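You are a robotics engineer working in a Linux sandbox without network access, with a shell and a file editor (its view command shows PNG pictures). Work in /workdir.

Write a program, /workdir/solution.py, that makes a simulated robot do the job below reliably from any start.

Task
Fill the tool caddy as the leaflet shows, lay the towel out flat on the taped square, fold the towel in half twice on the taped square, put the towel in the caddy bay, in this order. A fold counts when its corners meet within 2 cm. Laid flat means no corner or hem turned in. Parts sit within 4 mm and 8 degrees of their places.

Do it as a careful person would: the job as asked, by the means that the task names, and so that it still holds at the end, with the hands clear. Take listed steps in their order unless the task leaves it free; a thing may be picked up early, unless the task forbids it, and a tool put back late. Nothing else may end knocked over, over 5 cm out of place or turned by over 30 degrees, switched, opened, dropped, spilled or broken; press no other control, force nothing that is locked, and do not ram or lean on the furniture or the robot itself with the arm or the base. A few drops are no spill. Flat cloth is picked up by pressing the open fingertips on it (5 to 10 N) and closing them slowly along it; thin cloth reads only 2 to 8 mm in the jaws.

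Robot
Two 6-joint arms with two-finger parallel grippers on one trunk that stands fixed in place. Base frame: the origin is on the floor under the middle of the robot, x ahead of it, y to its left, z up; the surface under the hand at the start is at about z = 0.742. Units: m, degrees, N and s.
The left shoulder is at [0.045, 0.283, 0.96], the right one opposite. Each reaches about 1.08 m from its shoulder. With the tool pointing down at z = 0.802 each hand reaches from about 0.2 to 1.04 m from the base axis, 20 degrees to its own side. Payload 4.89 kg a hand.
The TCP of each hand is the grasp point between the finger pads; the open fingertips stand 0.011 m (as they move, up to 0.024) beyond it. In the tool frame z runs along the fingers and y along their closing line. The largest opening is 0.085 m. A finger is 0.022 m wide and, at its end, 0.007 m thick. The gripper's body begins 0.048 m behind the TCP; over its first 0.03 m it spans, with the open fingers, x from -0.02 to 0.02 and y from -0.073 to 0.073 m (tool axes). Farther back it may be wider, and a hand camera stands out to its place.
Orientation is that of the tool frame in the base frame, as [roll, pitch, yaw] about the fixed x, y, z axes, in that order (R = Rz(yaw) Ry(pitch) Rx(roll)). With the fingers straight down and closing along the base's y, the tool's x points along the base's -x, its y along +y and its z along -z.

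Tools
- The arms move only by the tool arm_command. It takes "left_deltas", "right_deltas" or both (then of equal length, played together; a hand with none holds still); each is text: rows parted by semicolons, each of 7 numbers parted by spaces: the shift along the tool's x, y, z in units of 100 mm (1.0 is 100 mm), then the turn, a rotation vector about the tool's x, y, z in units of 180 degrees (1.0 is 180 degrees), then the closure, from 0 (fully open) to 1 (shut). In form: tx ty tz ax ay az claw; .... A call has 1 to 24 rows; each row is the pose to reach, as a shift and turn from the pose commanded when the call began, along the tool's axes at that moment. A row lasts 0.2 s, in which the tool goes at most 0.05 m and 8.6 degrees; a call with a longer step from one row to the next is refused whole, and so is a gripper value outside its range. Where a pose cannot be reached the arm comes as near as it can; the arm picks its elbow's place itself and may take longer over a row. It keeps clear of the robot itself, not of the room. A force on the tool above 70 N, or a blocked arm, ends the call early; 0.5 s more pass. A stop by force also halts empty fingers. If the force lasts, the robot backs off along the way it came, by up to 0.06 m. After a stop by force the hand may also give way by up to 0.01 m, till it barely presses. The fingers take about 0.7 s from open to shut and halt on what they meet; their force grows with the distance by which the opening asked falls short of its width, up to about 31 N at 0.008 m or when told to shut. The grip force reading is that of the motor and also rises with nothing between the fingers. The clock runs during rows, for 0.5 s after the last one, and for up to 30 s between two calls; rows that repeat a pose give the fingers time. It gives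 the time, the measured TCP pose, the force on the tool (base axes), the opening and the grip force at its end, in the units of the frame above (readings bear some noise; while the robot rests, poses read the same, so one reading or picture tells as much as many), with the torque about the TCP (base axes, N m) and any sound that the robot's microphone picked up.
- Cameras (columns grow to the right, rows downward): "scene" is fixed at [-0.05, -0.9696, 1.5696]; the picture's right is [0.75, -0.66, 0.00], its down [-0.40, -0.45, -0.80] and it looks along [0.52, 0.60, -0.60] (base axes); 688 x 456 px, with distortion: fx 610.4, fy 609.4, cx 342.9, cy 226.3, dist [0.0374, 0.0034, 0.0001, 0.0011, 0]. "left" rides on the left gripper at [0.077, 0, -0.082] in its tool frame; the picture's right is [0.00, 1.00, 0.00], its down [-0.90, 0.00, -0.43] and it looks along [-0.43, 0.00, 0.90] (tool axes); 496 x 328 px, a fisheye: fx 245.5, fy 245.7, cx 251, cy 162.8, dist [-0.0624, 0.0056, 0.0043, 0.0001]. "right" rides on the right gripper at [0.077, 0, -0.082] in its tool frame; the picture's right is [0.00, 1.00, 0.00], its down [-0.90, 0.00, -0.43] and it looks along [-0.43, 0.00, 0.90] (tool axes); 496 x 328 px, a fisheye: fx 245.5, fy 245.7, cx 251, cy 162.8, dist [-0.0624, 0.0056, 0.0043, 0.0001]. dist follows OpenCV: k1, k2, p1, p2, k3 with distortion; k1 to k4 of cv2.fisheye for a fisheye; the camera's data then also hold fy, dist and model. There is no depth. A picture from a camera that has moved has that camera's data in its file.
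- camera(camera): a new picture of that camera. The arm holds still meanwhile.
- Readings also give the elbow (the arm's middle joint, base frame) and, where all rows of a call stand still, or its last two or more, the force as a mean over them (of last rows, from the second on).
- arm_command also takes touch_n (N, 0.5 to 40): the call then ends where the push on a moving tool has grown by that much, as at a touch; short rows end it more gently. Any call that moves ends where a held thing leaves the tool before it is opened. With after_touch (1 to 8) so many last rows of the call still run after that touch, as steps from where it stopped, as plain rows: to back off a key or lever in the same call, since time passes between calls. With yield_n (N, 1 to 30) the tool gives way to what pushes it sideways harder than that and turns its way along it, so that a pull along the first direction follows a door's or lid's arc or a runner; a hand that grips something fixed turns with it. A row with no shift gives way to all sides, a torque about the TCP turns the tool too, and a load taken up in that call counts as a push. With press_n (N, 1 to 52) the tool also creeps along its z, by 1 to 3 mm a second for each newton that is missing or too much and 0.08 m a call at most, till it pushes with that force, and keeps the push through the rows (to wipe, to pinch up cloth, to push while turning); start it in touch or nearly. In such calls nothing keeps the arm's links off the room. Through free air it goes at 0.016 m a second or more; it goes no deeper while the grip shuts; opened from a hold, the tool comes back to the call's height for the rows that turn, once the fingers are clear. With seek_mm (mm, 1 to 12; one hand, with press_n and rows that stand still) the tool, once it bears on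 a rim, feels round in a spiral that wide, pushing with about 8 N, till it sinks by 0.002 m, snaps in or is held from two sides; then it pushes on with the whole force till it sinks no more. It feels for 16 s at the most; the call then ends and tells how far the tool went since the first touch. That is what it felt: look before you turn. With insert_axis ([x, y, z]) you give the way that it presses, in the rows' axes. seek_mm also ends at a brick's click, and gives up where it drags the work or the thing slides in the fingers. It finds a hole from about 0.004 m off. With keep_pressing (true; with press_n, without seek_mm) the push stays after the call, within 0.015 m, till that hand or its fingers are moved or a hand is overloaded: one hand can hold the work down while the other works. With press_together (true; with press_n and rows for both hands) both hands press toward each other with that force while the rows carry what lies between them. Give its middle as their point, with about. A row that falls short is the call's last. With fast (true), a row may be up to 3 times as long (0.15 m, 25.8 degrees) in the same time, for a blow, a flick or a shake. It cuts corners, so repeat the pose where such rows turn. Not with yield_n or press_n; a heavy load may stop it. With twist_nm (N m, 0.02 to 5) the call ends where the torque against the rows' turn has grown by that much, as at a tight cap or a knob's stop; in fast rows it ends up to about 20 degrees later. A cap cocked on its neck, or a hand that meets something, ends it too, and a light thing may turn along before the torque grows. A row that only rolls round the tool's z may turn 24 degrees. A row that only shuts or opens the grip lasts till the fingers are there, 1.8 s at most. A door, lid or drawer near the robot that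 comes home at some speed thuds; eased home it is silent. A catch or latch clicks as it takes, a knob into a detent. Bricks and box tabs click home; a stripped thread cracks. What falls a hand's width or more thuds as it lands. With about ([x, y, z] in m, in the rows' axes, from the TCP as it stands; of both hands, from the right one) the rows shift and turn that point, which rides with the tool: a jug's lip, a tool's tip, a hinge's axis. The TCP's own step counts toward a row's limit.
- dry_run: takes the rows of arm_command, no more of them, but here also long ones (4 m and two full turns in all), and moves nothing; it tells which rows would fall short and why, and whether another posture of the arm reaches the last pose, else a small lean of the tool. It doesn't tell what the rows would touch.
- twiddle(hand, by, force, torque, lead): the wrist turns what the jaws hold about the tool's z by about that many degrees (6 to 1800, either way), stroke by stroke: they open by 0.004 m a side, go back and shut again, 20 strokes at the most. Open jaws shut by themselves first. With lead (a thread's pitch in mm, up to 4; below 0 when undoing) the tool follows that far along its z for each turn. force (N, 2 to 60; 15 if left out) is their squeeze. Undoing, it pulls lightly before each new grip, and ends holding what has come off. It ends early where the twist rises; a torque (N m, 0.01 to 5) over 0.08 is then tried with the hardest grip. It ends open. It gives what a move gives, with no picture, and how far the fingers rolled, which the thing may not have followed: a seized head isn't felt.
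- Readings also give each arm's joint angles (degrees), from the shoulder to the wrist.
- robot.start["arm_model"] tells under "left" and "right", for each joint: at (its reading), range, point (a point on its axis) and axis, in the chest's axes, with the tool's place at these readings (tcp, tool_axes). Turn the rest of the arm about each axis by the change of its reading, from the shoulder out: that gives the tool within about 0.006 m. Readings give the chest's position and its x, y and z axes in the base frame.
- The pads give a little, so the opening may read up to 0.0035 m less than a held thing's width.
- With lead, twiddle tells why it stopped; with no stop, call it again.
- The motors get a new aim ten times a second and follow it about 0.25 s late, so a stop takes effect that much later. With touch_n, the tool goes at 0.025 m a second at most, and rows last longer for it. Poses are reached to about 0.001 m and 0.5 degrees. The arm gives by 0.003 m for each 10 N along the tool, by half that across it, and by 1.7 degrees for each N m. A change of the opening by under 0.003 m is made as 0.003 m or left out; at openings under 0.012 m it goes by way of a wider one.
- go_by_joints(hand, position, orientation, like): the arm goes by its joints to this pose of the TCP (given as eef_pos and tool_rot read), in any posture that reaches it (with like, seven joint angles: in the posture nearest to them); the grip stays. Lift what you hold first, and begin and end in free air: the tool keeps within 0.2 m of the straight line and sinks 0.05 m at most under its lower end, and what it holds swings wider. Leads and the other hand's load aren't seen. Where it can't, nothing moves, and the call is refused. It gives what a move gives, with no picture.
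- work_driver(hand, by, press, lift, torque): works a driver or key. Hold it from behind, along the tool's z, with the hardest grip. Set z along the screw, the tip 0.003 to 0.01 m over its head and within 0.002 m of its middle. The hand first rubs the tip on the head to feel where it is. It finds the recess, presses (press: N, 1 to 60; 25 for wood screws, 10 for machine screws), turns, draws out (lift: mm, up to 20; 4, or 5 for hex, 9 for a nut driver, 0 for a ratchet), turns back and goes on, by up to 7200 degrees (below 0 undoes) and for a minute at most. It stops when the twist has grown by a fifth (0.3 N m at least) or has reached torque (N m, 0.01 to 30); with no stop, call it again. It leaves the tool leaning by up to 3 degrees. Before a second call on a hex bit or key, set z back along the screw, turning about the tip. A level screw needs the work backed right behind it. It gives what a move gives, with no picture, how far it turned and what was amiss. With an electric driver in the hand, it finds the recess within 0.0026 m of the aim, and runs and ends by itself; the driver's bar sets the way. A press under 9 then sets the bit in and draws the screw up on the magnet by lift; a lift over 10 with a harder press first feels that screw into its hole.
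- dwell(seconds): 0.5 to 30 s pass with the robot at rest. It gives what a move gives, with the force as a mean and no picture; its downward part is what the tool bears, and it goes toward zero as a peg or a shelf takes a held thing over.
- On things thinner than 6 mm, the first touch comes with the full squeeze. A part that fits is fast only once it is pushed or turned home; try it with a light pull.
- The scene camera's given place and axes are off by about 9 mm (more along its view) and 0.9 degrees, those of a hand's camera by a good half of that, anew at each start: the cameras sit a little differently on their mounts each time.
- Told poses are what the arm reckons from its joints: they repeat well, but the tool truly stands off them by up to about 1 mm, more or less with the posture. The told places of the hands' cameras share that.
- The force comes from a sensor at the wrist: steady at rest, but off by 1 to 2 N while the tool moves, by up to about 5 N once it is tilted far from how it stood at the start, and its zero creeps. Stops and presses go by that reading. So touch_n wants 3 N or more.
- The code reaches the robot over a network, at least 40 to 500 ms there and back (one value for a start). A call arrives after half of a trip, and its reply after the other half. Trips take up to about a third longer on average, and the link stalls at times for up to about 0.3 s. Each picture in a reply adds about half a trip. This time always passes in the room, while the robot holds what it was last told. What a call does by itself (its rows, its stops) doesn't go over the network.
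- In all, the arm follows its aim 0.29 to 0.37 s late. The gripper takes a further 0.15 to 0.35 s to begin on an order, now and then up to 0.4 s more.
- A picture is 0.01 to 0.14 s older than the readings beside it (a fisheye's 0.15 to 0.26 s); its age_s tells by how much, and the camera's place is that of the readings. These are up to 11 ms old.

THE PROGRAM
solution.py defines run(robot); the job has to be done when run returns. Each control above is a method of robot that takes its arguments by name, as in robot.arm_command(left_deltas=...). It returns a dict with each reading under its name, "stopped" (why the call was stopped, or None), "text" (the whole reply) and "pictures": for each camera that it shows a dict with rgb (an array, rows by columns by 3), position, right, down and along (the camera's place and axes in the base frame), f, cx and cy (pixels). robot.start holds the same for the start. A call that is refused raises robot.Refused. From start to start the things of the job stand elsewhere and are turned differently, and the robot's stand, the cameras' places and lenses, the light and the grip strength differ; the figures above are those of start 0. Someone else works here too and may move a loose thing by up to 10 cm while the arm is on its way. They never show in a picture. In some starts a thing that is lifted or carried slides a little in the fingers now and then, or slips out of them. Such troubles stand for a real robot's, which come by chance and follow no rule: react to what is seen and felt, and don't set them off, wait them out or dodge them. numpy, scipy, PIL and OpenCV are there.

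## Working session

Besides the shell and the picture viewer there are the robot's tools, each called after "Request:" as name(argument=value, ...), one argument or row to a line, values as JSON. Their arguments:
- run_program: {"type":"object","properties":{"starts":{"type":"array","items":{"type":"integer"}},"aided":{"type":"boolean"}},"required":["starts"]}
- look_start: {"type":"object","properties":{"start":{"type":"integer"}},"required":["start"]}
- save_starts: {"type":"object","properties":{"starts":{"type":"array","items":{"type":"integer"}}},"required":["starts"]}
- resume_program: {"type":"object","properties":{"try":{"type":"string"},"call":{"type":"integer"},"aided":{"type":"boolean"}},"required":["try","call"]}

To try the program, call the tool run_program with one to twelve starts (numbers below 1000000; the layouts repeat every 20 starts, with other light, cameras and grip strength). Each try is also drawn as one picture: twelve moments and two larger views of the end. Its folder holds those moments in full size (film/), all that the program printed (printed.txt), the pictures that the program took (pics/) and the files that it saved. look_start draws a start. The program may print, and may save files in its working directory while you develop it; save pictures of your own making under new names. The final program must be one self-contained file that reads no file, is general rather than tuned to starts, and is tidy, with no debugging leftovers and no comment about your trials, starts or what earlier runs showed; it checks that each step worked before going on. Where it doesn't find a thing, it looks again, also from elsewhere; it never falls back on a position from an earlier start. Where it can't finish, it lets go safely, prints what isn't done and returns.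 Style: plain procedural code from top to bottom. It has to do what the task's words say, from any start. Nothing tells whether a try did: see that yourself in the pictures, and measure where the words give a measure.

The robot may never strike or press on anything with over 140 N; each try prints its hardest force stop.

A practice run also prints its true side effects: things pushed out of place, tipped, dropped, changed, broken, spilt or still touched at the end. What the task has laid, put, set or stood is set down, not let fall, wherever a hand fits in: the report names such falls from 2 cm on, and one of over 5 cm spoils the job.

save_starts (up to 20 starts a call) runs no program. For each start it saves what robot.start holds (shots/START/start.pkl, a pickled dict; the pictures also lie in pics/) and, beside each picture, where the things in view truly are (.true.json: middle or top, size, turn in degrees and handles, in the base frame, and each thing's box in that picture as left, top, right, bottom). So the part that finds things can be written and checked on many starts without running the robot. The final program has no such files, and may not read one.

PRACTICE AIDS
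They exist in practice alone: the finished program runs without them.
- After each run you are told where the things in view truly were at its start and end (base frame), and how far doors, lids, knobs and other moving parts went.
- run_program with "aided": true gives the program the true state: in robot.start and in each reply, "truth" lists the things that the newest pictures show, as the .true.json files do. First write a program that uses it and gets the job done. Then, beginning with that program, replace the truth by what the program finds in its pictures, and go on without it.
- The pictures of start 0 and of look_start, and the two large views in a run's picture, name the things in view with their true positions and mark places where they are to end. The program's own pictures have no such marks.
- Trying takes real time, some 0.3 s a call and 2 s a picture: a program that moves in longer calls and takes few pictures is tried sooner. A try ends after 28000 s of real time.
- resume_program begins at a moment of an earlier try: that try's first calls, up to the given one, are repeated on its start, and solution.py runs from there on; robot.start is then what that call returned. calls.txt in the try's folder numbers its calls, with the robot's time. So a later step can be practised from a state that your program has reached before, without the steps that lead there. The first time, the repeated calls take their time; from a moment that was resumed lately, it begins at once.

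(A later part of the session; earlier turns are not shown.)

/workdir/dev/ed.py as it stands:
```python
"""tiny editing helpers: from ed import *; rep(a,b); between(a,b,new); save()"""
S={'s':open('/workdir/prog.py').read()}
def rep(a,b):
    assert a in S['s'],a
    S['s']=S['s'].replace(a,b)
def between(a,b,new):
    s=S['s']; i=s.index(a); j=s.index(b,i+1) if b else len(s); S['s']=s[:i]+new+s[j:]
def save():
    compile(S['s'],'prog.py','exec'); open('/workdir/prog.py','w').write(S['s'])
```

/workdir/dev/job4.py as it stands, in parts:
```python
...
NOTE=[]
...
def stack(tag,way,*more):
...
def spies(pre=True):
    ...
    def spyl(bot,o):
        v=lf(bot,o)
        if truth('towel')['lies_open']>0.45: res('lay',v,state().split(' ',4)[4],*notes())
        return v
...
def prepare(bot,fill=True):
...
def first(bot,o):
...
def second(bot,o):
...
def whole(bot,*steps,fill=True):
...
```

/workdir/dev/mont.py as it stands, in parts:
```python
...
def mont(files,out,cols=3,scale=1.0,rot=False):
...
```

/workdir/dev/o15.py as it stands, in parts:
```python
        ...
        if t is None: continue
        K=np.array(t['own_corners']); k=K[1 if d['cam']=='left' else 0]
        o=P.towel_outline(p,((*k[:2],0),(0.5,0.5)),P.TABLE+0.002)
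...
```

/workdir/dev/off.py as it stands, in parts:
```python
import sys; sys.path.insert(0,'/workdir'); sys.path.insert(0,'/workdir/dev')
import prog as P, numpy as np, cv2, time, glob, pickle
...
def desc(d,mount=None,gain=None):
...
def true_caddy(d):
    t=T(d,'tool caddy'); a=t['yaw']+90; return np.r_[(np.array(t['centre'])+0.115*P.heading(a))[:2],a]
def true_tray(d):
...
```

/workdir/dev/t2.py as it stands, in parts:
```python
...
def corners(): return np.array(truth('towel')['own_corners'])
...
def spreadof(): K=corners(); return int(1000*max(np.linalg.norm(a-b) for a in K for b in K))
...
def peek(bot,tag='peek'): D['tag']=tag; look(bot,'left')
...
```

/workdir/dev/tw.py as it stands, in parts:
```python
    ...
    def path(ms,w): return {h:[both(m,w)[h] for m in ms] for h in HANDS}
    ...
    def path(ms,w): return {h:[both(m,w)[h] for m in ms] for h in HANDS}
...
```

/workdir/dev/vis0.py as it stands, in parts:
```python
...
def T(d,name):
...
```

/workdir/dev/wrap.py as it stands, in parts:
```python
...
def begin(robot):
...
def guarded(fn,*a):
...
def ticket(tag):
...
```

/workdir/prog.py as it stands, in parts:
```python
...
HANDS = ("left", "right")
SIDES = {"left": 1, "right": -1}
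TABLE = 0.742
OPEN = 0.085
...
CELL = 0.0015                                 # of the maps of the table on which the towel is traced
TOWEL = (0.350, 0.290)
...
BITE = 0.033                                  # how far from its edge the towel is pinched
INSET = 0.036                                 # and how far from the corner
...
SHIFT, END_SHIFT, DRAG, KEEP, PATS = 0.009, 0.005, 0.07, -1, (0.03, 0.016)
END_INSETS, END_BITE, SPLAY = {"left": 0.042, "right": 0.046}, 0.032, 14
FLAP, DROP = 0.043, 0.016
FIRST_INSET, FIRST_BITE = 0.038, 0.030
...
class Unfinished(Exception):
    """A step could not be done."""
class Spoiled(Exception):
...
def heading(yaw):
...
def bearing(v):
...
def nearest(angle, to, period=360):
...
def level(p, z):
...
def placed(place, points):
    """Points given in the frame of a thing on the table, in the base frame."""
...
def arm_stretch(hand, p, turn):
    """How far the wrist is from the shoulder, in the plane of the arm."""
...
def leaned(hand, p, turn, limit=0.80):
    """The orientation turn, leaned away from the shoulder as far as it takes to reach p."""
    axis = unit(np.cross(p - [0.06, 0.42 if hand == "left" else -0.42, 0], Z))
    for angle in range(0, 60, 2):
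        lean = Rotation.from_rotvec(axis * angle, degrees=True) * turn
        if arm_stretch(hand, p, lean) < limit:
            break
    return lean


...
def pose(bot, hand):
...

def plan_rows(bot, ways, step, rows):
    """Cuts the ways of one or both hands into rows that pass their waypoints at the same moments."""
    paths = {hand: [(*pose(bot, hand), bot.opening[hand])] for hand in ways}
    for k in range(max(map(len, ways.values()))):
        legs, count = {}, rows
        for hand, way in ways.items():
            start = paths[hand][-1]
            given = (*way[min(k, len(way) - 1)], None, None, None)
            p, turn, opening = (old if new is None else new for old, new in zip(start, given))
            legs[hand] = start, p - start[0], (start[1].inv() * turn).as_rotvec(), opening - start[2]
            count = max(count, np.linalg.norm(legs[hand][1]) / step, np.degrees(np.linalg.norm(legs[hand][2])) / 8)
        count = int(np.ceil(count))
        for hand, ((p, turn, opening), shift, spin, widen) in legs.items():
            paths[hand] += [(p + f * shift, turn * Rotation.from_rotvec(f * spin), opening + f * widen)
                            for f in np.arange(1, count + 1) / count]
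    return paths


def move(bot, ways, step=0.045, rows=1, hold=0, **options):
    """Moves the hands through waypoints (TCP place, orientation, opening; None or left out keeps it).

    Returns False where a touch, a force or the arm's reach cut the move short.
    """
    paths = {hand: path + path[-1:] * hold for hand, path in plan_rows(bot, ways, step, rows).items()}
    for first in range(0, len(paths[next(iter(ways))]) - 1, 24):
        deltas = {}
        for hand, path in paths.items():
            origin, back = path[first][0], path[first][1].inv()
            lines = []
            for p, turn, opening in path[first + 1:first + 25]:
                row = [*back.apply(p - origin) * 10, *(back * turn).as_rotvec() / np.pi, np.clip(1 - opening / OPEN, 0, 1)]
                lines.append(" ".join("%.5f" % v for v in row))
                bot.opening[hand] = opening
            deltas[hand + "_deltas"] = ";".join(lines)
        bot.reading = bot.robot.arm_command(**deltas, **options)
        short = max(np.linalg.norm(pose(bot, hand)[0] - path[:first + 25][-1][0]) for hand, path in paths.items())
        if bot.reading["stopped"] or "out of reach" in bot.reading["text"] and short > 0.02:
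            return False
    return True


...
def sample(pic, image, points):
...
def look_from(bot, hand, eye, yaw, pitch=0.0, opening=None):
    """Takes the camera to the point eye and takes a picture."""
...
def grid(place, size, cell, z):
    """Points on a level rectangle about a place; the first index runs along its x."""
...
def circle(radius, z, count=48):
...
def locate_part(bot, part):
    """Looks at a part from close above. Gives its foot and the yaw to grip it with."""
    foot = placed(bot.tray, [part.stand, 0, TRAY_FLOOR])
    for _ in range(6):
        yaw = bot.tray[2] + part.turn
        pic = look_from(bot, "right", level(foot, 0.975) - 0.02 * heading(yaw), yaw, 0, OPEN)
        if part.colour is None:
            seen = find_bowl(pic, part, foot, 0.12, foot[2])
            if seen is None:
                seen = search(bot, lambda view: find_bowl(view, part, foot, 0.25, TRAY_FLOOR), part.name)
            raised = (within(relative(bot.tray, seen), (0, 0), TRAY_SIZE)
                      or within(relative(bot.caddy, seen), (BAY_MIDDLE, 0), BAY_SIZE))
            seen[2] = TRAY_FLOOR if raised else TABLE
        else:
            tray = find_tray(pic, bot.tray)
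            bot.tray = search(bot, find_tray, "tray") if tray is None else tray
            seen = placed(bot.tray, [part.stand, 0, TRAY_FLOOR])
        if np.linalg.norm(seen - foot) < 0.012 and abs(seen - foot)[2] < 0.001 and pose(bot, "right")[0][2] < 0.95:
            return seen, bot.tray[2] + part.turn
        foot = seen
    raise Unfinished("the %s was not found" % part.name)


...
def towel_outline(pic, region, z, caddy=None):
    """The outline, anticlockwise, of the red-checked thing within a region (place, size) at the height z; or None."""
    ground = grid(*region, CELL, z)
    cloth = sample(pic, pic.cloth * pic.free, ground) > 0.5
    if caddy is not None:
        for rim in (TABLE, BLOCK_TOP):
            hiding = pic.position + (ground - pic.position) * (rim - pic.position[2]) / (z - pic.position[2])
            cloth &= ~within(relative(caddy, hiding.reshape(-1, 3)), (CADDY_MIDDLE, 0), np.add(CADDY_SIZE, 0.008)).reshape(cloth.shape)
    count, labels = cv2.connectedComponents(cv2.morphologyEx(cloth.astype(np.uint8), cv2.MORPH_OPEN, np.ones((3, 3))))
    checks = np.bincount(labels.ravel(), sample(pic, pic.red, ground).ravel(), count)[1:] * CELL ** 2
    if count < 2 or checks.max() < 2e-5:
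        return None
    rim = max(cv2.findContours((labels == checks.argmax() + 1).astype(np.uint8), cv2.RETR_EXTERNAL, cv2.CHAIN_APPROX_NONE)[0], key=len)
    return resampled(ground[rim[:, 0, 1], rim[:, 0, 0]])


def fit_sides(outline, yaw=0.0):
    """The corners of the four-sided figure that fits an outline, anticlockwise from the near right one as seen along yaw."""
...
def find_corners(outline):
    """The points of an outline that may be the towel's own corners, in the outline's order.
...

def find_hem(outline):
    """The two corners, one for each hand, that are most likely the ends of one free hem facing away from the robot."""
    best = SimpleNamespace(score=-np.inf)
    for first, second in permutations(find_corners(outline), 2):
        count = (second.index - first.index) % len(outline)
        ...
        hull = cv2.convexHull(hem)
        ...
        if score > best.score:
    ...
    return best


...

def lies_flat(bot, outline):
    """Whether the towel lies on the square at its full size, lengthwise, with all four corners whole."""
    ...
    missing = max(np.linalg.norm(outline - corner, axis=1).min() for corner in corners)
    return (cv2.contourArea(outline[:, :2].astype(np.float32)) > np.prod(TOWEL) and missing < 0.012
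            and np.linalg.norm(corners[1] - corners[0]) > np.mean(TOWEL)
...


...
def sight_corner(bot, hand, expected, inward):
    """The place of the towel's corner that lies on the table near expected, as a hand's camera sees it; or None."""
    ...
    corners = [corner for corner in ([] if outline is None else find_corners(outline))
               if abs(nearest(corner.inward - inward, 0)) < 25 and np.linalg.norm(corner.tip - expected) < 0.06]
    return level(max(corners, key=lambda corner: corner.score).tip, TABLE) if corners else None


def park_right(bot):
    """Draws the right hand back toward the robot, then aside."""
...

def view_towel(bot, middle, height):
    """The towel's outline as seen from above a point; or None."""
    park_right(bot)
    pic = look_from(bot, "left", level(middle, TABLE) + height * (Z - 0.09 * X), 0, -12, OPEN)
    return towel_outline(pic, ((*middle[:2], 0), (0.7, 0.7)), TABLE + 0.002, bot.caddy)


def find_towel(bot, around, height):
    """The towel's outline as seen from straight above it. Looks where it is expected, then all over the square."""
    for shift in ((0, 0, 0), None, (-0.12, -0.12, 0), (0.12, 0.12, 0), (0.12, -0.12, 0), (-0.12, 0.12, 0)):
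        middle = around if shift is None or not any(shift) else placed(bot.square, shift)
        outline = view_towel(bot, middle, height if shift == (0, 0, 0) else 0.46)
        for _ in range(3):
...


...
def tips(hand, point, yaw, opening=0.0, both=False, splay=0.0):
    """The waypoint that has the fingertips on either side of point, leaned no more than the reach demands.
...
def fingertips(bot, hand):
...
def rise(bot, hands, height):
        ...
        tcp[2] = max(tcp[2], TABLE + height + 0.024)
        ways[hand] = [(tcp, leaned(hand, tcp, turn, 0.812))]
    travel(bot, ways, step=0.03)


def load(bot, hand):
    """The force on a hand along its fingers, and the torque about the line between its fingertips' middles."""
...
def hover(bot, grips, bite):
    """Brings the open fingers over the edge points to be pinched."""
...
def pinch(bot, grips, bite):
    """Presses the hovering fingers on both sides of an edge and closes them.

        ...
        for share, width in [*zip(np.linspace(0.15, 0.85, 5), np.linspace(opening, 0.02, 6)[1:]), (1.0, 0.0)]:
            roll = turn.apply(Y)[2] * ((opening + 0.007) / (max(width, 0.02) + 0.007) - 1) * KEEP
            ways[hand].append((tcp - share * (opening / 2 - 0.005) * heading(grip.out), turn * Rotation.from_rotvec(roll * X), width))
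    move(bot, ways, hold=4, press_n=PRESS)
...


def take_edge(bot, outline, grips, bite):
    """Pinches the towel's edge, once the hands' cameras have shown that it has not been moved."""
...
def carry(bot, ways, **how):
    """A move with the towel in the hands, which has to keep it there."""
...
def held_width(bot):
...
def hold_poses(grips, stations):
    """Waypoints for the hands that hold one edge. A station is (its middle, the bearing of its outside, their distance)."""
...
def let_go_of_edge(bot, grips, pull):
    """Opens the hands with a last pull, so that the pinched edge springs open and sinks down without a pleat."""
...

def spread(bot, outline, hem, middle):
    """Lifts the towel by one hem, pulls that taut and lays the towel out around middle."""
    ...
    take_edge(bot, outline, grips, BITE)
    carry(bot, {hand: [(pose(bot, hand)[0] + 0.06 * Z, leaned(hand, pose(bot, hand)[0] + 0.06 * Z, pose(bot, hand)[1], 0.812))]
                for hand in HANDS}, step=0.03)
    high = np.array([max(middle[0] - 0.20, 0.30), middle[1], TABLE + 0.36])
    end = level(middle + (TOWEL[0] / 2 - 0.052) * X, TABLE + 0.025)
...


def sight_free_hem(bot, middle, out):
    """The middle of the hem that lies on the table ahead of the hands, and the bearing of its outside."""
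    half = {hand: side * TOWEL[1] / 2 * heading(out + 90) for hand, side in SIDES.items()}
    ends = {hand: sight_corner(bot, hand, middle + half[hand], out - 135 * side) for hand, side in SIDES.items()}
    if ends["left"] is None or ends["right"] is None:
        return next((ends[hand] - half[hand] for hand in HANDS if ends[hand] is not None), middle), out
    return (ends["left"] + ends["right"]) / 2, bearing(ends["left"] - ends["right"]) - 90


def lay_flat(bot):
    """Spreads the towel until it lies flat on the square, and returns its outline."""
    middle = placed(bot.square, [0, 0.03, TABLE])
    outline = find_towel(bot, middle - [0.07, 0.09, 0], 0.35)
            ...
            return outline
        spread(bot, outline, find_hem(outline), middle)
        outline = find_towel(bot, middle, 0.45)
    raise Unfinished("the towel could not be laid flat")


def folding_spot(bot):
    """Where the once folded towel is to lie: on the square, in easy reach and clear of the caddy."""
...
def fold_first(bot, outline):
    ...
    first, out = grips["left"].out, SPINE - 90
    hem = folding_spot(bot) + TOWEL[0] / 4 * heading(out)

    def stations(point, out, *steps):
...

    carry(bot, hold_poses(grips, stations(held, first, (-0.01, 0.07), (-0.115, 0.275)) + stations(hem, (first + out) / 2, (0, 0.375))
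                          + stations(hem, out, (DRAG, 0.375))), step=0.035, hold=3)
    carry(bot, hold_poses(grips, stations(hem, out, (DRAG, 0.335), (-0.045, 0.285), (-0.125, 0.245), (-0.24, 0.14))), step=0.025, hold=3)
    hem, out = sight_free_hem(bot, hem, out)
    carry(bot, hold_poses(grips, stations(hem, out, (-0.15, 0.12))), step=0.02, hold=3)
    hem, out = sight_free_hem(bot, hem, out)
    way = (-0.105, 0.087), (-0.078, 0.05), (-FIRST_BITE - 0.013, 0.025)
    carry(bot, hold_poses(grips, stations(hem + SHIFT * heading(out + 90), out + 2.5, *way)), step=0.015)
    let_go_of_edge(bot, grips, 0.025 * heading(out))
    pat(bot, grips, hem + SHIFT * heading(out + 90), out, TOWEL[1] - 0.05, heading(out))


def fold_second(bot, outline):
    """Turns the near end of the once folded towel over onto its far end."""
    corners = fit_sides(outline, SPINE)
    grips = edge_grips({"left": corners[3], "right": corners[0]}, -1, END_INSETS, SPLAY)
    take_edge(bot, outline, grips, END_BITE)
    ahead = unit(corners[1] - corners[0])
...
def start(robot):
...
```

View /workdir/v/a.png

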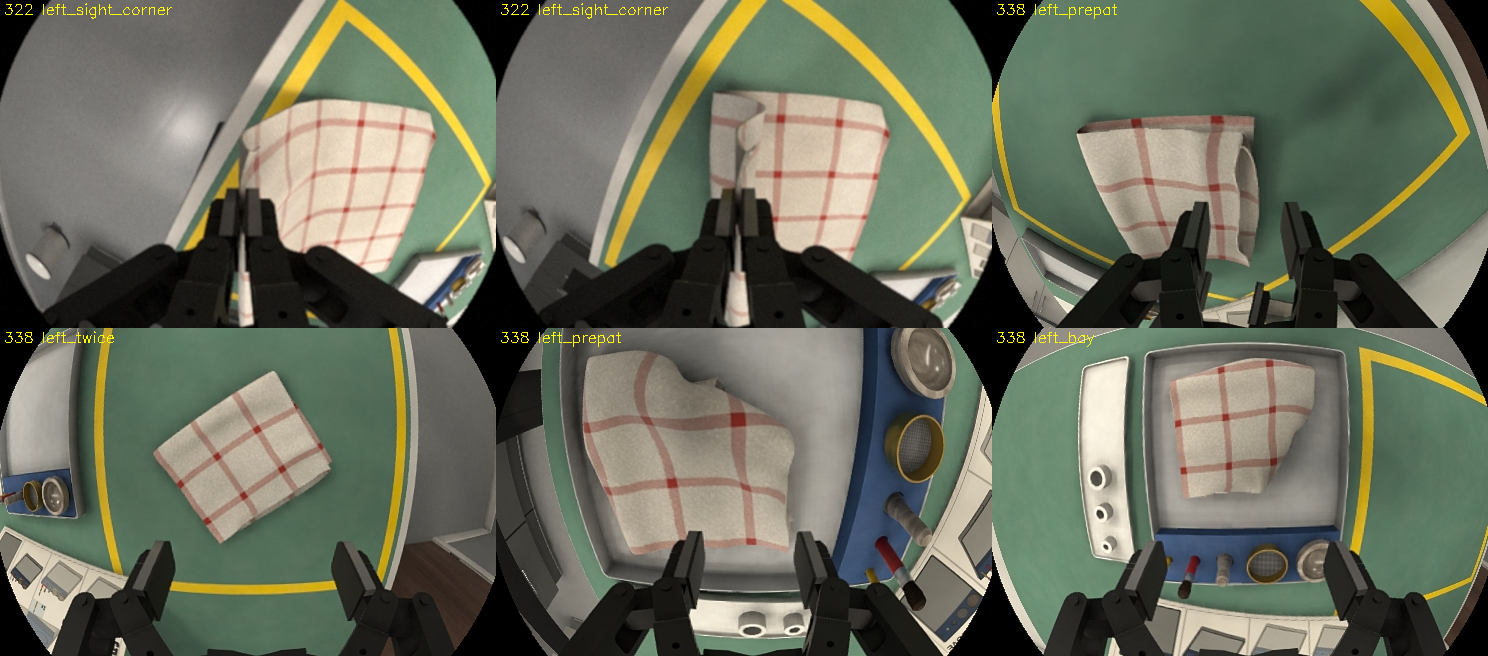

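```bash
cd /workdir; cat > /tmp/e.py <<'EOF'
import sys; sys.path.insert(0,'/workdir/dev')
from ed import *
rep('''    for angle in range(0, 60, 2):
        lean =''','''    for angle in range(60):
        lean =''')
between('def plan_rows(','def move(','''def leg(hand, start, goal, count):
    """So many even steps from one waypoint to the next, each leaned into the arm's reach."""
    spin, steps = (start[1].inv() * goal[1]).as_rotvec(), []
    for share in np.arange(1, count + 1) / count:
        p = start[0] + share * (goal[0] - start[0])
        turn = leaned(hand, p, start[1] * Rotation.from_rotvec(share * spin), 0.811)
        steps.append((p, turn, start[2] + share * (goal[2] - start[2])))
    return steps


def row_count(path, step):
    """How many rows the longest step of a path needs."""
    return max(max(np.linalg.norm(b[0] - a[0]) / step, np.degrees((a[1].inv() * b[1]).magnitude()) / 8.2)
               for a, b in zip(path, path[1:]))


def plan_rows(bot, ways, step, rows):
    """Cuts the ways of one or both hands into rows that pass their waypoints at the same moments."""
    paths = {hand: [(*pose(bot, hand), bot.opening[hand])] for hand in ways}
    for k in range(max(map(len, ways.values()))):
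        goals, count = {}, rows
        for hand, way in ways.items():
            given = (*way[min(k, len(way) - 1)], None, None, None)
            goals[hand] = [old if new is None else new for old, new in zip(paths[hand][-1], given)]
        for _ in range(5):
            legs = {hand: leg(hand, paths[hand][-1], goals[hand], count) for hand in ways}
            need = max(row_count(paths[hand][-1:] + legs[hand], step) for hand in ways)
            if need < 1.001:
                break
            count = int(np.ceil(count * need))
        paths = {hand: paths[hand] + legs[hand] for hand in ways}
    return paths


''')
rep('''        ways[hand] = [(tcp, leaned(hand, tcp, turn, 0.812))]''','''        ways[hand] = [(tcp, turn)]''')
rep('''    carry(bot, {hand: [(pose(bot, hand)[0] + 0.06 * Z, leaned(hand, pose(bot, hand)[0] + 0.06 * Z, pose(bot, hand)[1], 0.812))]
                for hand in HANDS}, step=0.03)
''','''    carry(bot, {hand: [(pose(bot, hand)[0] + 0.06 * Z,)] for hand in HANDS}, step=0.03)
''')
rep('''    cloth = sample(pic, pic.cloth * pic.free, ground) > 0.5
''','''    table = cv2.morphologyEx((sample(pic, pic.green + pic.yellow, ground) > 0.5).astype(np.uint8), cv2.MORPH_OPEN, np.ones((5, 5)))
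    if table.any():
        cv2.fillConvexPoly(table, cv2.convexHull(cv2.findNonZero(table)), 1)
    cloth = (sample(pic, pic.cloth * pic.free, ground) > 0.5) & (table > 0)
''')
between('def find_hem(','def lies_flat(','''def rate_hem(outline, first, second):
    """The stretch of the outline from one corner to another, with a score for being one free hem that is easy to take."""
    count = (second.index - first.index) % len(outline)
    hem = np.take(outline, first.index + np.arange(count + 1), axis=0, mode="wrap")[:, :2].astype(np.float32)
    hull = cv2.convexHull(hem)
    notch = max(cv2.pointPolygonTest(hull, tuple(map(float, p)), True) for p in hem[::3])
    line, span = nearest(bearing(second.tip - first.tip), 80), np.linalg.norm(second.tip - first.tip)
    facing = 1 if -10 < line < 170 else -1
    score = first.score + second.score - notch / 0.03 + 0.3 * min(abs(np.sin(np.radians(line))), 0.5) + 0.15 * facing
    if min(first.score, second.score) > 0.3 and notch < 0.01 and abs(np.subtract(TOWEL, span)).min() < 0.015:
        score += 0.9 if span < np.mean(TOWEL) else 0.3
    else:
        score += (min(np.sin(np.radians(line)), 0.5) - 0.5 - max(0.23 - count * CELL, count * CELL - 0.30, 0) / 0.06
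                  - max(0.17 - span, 0) / 0.02)
    return SimpleNamespace(ends=dict(zip(("right", "left"), (first, second)[::facing])), facing=facing,
                           length=count * CELL, score=score)


def hem_grips(outline, hem):
    """For each hand, the point of the hem near its end, and the bearing of the hem's outside there."""
    grips = {}
    for hand in HANDS:
        side = SIDES[hand] * hem.facing
        stretch = np.take(outline, hem.ends[hand].index - side * int(INSET / CELL) + np.arange(-12, 13), axis=0, mode="wrap")
        out = bearing(stretch[13:].mean(axis=0) - stretch[:12].mean(axis=0)) - 90
        grips[hand] = SimpleNamespace(point=level(stretch.mean(axis=0), TABLE), out=out, yaw=out - 90 * side, side=side, splay=0)
    return grips


def find_hem(outline):
    """The best hem that both hands can reach, with their grips."""
    hems = [rate_hem(outline, *pair) for pair in permutations(find_corners(outline), 2)]
    for hem in sorted(hems, key=lambda hem: -hem.score):
        hem.grips = hem_grips(outline, hem)
        if (np.linalg.norm(hem.grips["left"].point - hem.grips["right"].point) > 0.11
                and all(arm_stretch(hand, *tips(hand, grip.point, grip.yaw, 0.05, True)[:2]) < 0.805 for hand, grip in hem.grips.items())):
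            return hem
    raise Unfinished("no hem of the towel could be reached")


''')
rep('''               if abs(nearest(corner.inward - inward, 0)) < 25 and np.linalg.norm(corner.tip - expected) < 0.06]''',
'''               if abs(nearest(corner.inward - inward, 0)) < 25 and np.linalg.norm(corner.tip - expected) < 0.06 and corner.score > 0.3]''')
between('def view_towel(','def find_towel(','''def view_towel(bot, middle, height):
    """The towel's outline as seen from above a point, from higher up where the fingers hide some of it; or None."""
    park_right(bot)
    for height in (height, height + 0.08):
        pic = look_from(bot, "left", level(middle, TABLE) + height * (Z - 0.09 * X), 0, -12, OPEN)
        outline = towel_outline(pic, ((*middle[:2], 0), (0.7, 0.7)), TABLE + 0.002, bot.caddy)
        if outline is None or sample(pic, cv2.erode(pic.free, np.ones((5, 5))), outline).min() > 0.5:
            break
    return outline


''')
between('def spread(','def sight_free_hem(','''def spread(bot, outline, middle):
    """Lifts the towel by one hem, pulls that taut and lays the towel out around middle."""
    hem = find_hem(outline)
    grips, out, ahead = hem.grips, 90 - 90 * hem.facing, hem.facing * X
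    take_edge(bot, outline, grips, BITE)
    carry(bot, {hand: [(pose(bot, hand)[0] + 0.06 * Z,)] for hand in HANDS}, step=0.03)
    high = np.array([max(middle[0] - 0.20 * hem.facing, 0.30), middle[1], TABLE + 0.36])
    end = level(middle + (TOWEL[0] / 2 - 0.052) * ahead, TABLE + 0.025)
    carry(bot, hold_poses(grips, [(high, out, hem.length - 2 * INSET - 0.025)]), step=0.04, hold=1)
    carry(bot, hold_poses(grips, [(high, out, TOWEL[0] - 2 * INSET)]), step=0.002, touch_n=3)
    width = held_width(bot) - 0.005
    way = high + 0.03 * ahead - 0.06 * Z, end - 0.07 * ahead + 0.035 * Z, end
    carry(bot, hold_poses(grips, [(point, out, width) for point in way]), step=0.03)
    let_go_of_edge(bot, grips, 0.025 * ahead)


''')
between('def sight_free_hem(','def lay_flat(','''def sight_free_hem(bot, middle, out):
    """The middle of the hem that lies on the table ahead of the hands, the bearing of its outside,
    and the hands on whose side its corner is not seen whole."""
    half = {hand: side * TOWEL[1] / 2 * heading(out + 90) for hand, side in SIDES.items()}
    ends = {hand: sight_corner(bot, hand, middle + half[hand], out - 135 * side) for hand, side in SIDES.items()}
    missing = [hand for hand in HANDS if ends[hand] is None]
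    if missing:
        return next((ends[hand] - half[hand] for hand in HANDS if hand not in missing), middle), out, missing
    return (ends["left"] + ends["right"]) / 2, bearing(ends["left"] - ends["right"]) - 90, missing


''')
rep("spread(bot, outline, find_hem(outline), middle)","spread(bot, outline, middle)")
between('''    carry(bot, hold_poses(grips, stations(held, first''','''    way = (-0.105''','''    carry(bot, hold_poses(grips, stations(held, first, (-0.01, 0.07), (-0.115, 0.275))
                          + stations(spot, (first + out) / 2, (0, 0.375))), step=0.035)
    tucked = []
    for attempt in range(3):
        carry(bot, hold_poses(grips, stations(spot, out, (DRAG, 0.375))), step=0.035, hold=3)
        ways = hold_poses(grips, stations(spot, out, (DRAG, 0.335), (-0.045, 0.285), (-0.125, 0.245), (-0.24, 0.14)))
        for hand in tucked[:1]:
            ways[hand][:2] = [(p + TILTS[attempt] * Z, turn) for p, turn, _ in ways[hand][:2]]
        carry(bot, ways, step=0.025, hold=3)
        hem, found, tucked = sight_free_hem(bot, spot, out)
        if not tucked:
            break
        if attempt < 2:
            carry(bot, hold_poses(grips, stations(spot, out, (-0.125, 0.26), (-0.02, 0.375))), step=0.035)
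    carry(bot, hold_poses(grips, stations(hem, found, (-0.15, 0.12))), step=0.02, hold=3)
    hem, out, _ = sight_free_hem(bot, hem, found)
''')
rep("    hem = folding_spot(bot) + TOWEL[0] / 4 * heading(out)","    spot = folding_spot(bot) + TOWEL[0] / 4 * heading(out)")
rep("FLAP, DROP =","TILTS, ROLL = (0, 0.02, 0.04), 0\nFLAP, DROP =")
rep('''            roll = turn.apply(Y)[2] * ((opening + 0.007) / (max(width, 0.02) + 0.007) - 1) * KEEP
            ways[hand].append((tcp - share * (opening / 2 - 0.005) * heading(grip.out), turn * Rotation.from_rotvec(roll * X), width))''',
'''            roll = turn.apply(Y)[2] * (1 - (opening + 0.007) / (max(width, 0.02) + 0.007))
            extra = Rotation.from_rotvec(ROLL * heading(grip.out + 90), degrees=True)
            ways[hand].append((tcp - share * (opening / 2 - 0.005) * heading(grip.out), extra * turn * Rotation.from_rotvec(roll * X), width))''')
save()
EOF
python3 /tmp/e.py; cd dev; cat > o14.py <<'EOF'
from off import *
import sys
from multiprocessing import Pool
def one(f):
    d=pickle.load(open(f,'rb')); p=desc(d); t=T(d,'towel')
    if t is None or t['lies_open']>0.965: return None
    K=np.array(t['own_corners'])
    o=P.towel_outline(p,((*t['centre'][:2],0),(0.7,0.7)),P.TABLE+0.002,true_caddy(d) if T(d,'tool caddy') else None)
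    try: h=P.find_hem(o)
    except Exception as e: return f+repr(e)
    dist=lambda c:np.linalg.norm((K-c.tip)[:,:2],axis=1); name=lambda c:'%d@%d'%(dist(c).argmin(),1000*dist(c).min())
    good=dist(h.ends['right']).argmin()==3 and dist(h.ends['left']).argmin()==2 and max(dist(c).min() for c in h.ends.values())<0.015
    if good and t['lies_open']<0.45: return 'ok'
    return ' '.join(map(str,(f.split('/')[-2].replace('_start',' '),f.split('/')[-1][:4],t['lies_open'],'R',name(h.ends['right']),'L',name(h.ends['left']),h.facing,'len %.3f s %.2f'%(h.length,h.score),'|',' '.join('%s:%.1f'%(name(c),c.score) for c in P.find_corners(o) if c.score>0))))
with Pool(8) as pool: R=pool.map(one,sorted(glob.glob('/workdir/runs/%s/p*left_find_towel*'%sys.argv[1])))
print(R.count('ok'),'ok'); print('\n'.join(r for r in R if r and r!='ok'))
EOF
python3 o14.py '04[1-5]_start*'
```

```text
71 ok
041 240 p014 0.3 R 3@2 L 2@25 1 len 0.266 s 1.56 | 0@61:0.0 0@72:0.2 3@2:0.7 2@106:0.1 2@25:0.7
041 241 p023 0.24 R 0@75 L 3@166 1 len 0.312 s 1.47 | 0@75:0.7 1@3:0.4 3@166:0.8 3@176:0.8
041 257 p024 0.24 R 0@75 L 3@168 1 len 0.314 s 1.48 | 0@75:0.7 1@3:0.5 3@168:0.8 3@178:0.8
042 260 p013 0.3 R 3@1 L 2@24 1 len 0.266 s 1.66 | 0@57:0.1 3@69:0.3 3@1:0.7 2@111:0.1 2@24:0.7
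042 260 p014 0.3 R 3@1 L 2@25 1 len 0.267 s 1.55 | 0@60:0.1 0@72:0.2 3@1:0.6 2@111:0.0 2@25:0.7
042 260 p017 0.82 R 0@3 L 3@3 1 len 0.318 s 2.18 | 0@3:0.8 3@3:0.7 2@16:0.6 1@27:0.0 1@67:0.1
042 262 p013 0.33 R 3@16 L 2@0 1 len 0.276 s 1.33 | 0@11:0.1 3@16:0.3 3@140:0.1 2@0:0.8 1@51:0.2
042 266 p017 0.93 R 3@5 L 2@1 1 len 0.295 s 2.14 | 0@0:0.7 3@5:0.4 2@1:0.7 1@15:0.5
042 267 p016 0.74 R 3@4 L 2@3 1 len 0.295 s 2.32 | 0@23:0.4 3@4:0.5 2@3:0.7 1@3:0.4
042 267 p019 0.76 R 3@12 L 2@4 1 len 0.304 s 2.45 | 0@41:0.4 3@12:0.6 2@4:0.8 1@1:0.7
042 267 p022 0.91 R 3@9 L 2@7 1 len 0.298 s 2.12 | 0@3:0.8 3@9:0.7 2@7:0.4 1@18:0.4
043 281 p029 0.27 R 2@125 L 1@152 1 len 0.330 s 0.35 | 2@125:0.5 3@2:0.7 1@152:0.2 2@205:0.7
043 282 p013 0.33 R 3@15 L 2@3 1 len 0.273 s 1.38 | 3@15:0.4 3@137:0.2 2@3:0.8 1@55:0.3
043 290 p013 0.36 R 3@2 L 2@89 1 len 0.206 s 0.71 | 0@39:0.1 3@2:0.7 2@89:0.1 0@59:0.0
043 297 p017 0.96 R 3@2 L 2@1 1 len 0.300 s 2.44 | 0@0:0.7 3@2:0.6 2@1:0.7 1@0:0.6
044 305 p016 0.93 R 0@2 L 1@1 -1 len 0.300 s 2.48 | 0@2:0.8 3@2:0.7 2@5:0.5 1@1:0.8
044 314 p017 0.94 R 0@2 L 1@2 -1 len 0.304 s 2.45 | 0@2:0.8 3@5:0.6 2@6:0.7 1@2:0.8
045 320 p031 0.3 R 3@3 L 2@24 1 len 0.264 s 1.59 | 0@56:0.2 3@67:0.2 3@3:0.7 2@110:0.0 2@24:0.7
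045 320 p032 0.3 R 3@3 L 2@23 1 len 0.266 s 1.59 | 0@54:0.0 3@70:0.2 3@3:0.6 2@112:0.1 2@23:0.7
045 320 p035 0.96 R 0@3 L 1@4 1 len 0.989 s 2.39 | 0@3:0.7 3@5:0.8 2@16:0.5 1@4:0.7
045 322 p029 0.33 R 3@17 L 2@0 1 len 0.276 s 1.33 | 0@14:0.0 3@17:0.4 3@137:0.1 2@0:0.7 1@53:0.1
045 327 p034 0.75 R 1@1 L 2@4 -1 len 0.348 s 1.32 | 0@56:0.3 2@4:0.5 1@1:0.7
045 327 p037 0.8 R 1@0 L 2@9 -1 len 0.345 s 1.21 | 0@14:0.2 2@9:0.4 1@0:0.7
045 327 p038 0.8 R 0@20 L 1@0 -1 len 0.306 s 1.87 | 0@20:0.5 2@25:0.8 1@0:0.7
045 327 p041 0.81 R 0@0 L 1@2 -1 len 0.295 s 2.28 | 0@0:0.8 2@3:0.0 1@2:0.7
045 327 p044 0.72 R 1@1 L 0@3 1 len 0.289 s 2.38 | 1@1:0.7 0@3:0.6
045 327 p045 0.72 R 1@2 L 0@96 1 len 0.194 s 0.25 | 1@2:0.7 0@96:0.6 0@72:0.7
045 335 p032 0.3 R 3@1 L 2@45 1 len 0.272 s 0.70 | 0@9:0.0 3@1:0.8 2@130:0.4 2@45:0.4 2@1:0.7 0@58:0.6
045 337 p039 0.94 R 3@3 L 2@5 1 len 0.301 s 2.44 | 0@2:0.7 3@3:0.7 2@5:0.6 1@2:0.7
045 337 p042 0.96 R 0@1 L 1@1 1 len 0.999 s 2.27 | 0@1:0.7 3@3:0.4 2@6:0.4 1@1:0.7
```

```bash
cd /workdir; cat > /tmp/e.py <<'EOF'
import sys; sys.path.insert(0,'/workdir/dev')
from ed import *
rep("def rate_hem(outline, first, second):","def rate_hem(outline, first, second, favoured):")
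rep("+ 0.15 * facing\n","+ 0.3 * facing * favoured\n")
rep("    if min(first.score, second.score) > 0.3 and notch < 0.01 and abs(np.subtract(TOWEL, span)).min() < 0.015:",
"""    if (min(first.score, second.score) > 0.3 and notch < 0.01 and count * CELL < span + 0.035
            and abs(np.subtract(TOWEL, span)).min() < 0.015):""")
rep("def find_hem(outline):","def find_hem(outline, favoured=1):")
rep("rate_hem(outline, *pair)","rate_hem(outline, *pair, favoured)")
rep("def spread(bot, outline, middle):","def spread(bot, outline, hem, middle):")
rep("    hem = find_hem(outline)\n    grips, out","    grips, out")
between("    for _ in range(6):\n        if lies_flat","    raise Unfinished(\"the towel could not be laid","""    favoured = 1
    for _ in range(7):
        if lies_flat(bot, outline):
            return outline
        hem = find_hem(outline, favoured)
        spread(bot, outline, hem, middle)
        outline = find_towel(bot, middle, 0.45)
        favoured = -hem.facing if area(outline) < 0.92 * np.prod(TOWEL) else 1
""")
rep('''def lies_flat(''','''def area(outline):
    return cv2.contourArea(outline[:, :2].astype(np.float32))


def lies_flat(''')
rep("(cv2.contourArea(outline[:, :2].astype(np.float32)) > np.prod(TOWEL) and","(area(outline) > np.prod(TOWEL) and")
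save()
EOF
python3 /tmp/e.py; cd dev; cat > o16.py <<'EOF'
from off import *
import sys
ims=[]
for a in sys.argv[1:]:
    f=glob.glob('/workdir/runs/'+a+'*')[0]
    d=pickle.load(open(f,'rb')); p=desc(d); t=T(d,'towel'); c=t['centre']; half=0.2; px=400
    g=P.grid((c[0],c[1],180),(2*half,2*half),2*half/px,P.TABLE+0.002)
    im=(np.stack([P.sample(p,p.rgb[...,k],g) for k in (2,1,0)],-1)*210).clip(0,255).astype(np.uint8).copy()
    uv=lambda q:(int((half-(q[1]-c[1]))*px/2/half),int((half-(q[0]-c[0]))*px/2/half))
    o=P.towel_outline(p,((*c[:2],0),(0.7,0.7)),P.TABLE+0.002,true_caddy(d) if T(d,'tool caddy') else None)
    for q in o[::2]: cv2.circle(im,uv(q),0,(255,0,0),-1)
    h=P.find_hem(o)
    for gr in h.grips.values(): cv2.line(im,uv(gr.point),uv(gr.point-0.033*P.heading(gr.out)),(0,0,0),2)
    ims.append(im)
mont(ims,'/workdir/v/a.png',4,1)
EOF
python3 o16.py 043_start290/p013 045_start335/p032 045_start327/p031 042_start266/p013
```

```text
(no output)
```

View /workdir/v/a.png

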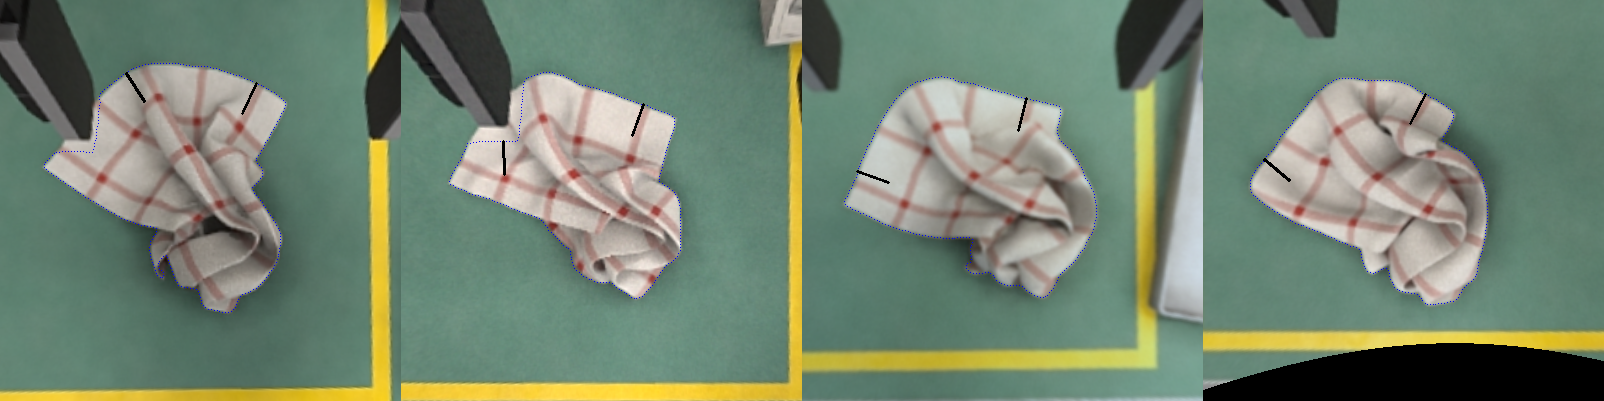

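```bash
cd /workdir; cat > solution.py <<'EOF'
import sys; sys.path.insert(0,'/workdir/dev')
from job4 import *
V={'A':(0.06,0.055,0,7),'B':(0.06,0.055,1.0,9),'C':(0.038,0.045,1.0,9),'D':(0.078,0.055,0.5,9),'E':(0.038,0.062,0.5,9)}
def stow2(bot,c1,first,name,inbay):
    inset,bite,P.ROLL,P.PRESS=V[name]
    G={'left':SimpleNamespace(point=level(c1,BAY_FLOOR if inbay else TABLE)+inset*heading(first+90),out=first,side=0,splay=0,yaw=first-90)}
    hover(bot,G,bite); P.pinch(bot,G,bite); P.ROLL=0; P.PRESS=7
    peek(bot,'pinched'+name); stack(' pin',first)
    tip,length=fingertips(bot,'left'),TOWEL[1]/2
    hang,out=length-bite,nearest(bot.caddy[2],first-(0 if inbay else 30),90)
    bay=placed(bot.caddy,[BAY_MIDDLE,0,BAY_FLOOR])-(TOWEL[0]/4-inset)*heading(out+90)
    foot=bay-(length/2+0.005)*heading(out)
    carry(bot,hold_poses(G,[(tip+0.05*Z-0.015*heading(first),first,0)]),step=0.025,hold=2); peek(bot,'lifted'+name)
    carry(bot,hold_poses(G,[(tip+hang*(Z-0.6*heading(first)),first,0),(tip+(hang+0.07)*Z-0.6*hang*heading(first),first,0),(foot+(hang+0.07)*Z,out,0)]),step=0.025,hold=3)
    peek(bot,'hang'+name); stack(' hang',out)
    end=bay+(length/2-bite-0.005)*heading(out)+0.025*Z
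    carry(bot,hold_poses(G,[(foot+(hang+0.01)*Z,out,0),(foot+hang*(0.55*heading(out)+0.75*Z),out,0),(end,out,0)]),step=0.015)
    let_go_of_edge(bot,G,0.02*heading(out))
    P.pat(bot,G,end-0.025*Z+(bite+0.01)*heading(out)-(inset-0.02)*heading(out+90),out,0,heading(out))
    D['tag']='bay'+name; look_from(bot,'left',placed(bot.caddy,[BAY_MIDDLE,0,TABLE])+0.25*Z,0,-12,OPEN); stack('BAY'+name,out)
    return out
def job(bot):
    k=ticket('v'); names=('BC','CB','DE','EC','BD','CE')[k%6]; res(k,names)
    P.SHIFT,P.END_SHIFT,P.FLAP=0.008,0.003,0.044
    sf=P.sight_free_hem
    def spy(*a):
        v=sf(*a)
        if v[2]: NOTE.append('miss%s'%v[2][0][0])
        return v
    P.sight_free_hem=spy
    fh=P.find_hem
    def spyh(*a):
        h=fh(*a); K=corners(); NOTE.append('hem'+''.join(str(np.linalg.norm(K-c.tip,axis=1).argmin()) for c in h.ends.values())); return h
    P.find_hem=spyh
    spies(False); prepare(bot,False); o=P.lay_flat(bot)
    K=corners(); q=fit_sides(o); order=[np.linalg.norm(K-c,axis=1).argmin() for c in q[[0,3,2,1]]]
    if order!=[0,1,2,3]:
        res('order',order); import job4,t2; old=t2.corners
        job4.corners=t2.corners=globals()['corners']=lambda: old()[order]
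    o=first(bot,o)
    if o is not None: o=second(bot,o)
    if o is None: return
    q=fit_sides(o,SPINE); out=stow2(bot,q[1],bearing(q[2]-q[1])-90,names[0],False)
    if spreadof()<28:
        K=corners(); u=heading(out); v=heading(out+90); c=(K@u).max()*u+(K@v).min()*v
        stow2(bot,c,out,names[1],True)
def run(robot):
    guarded(job,begin(robot))
EOF
```

```text
(no output)
```

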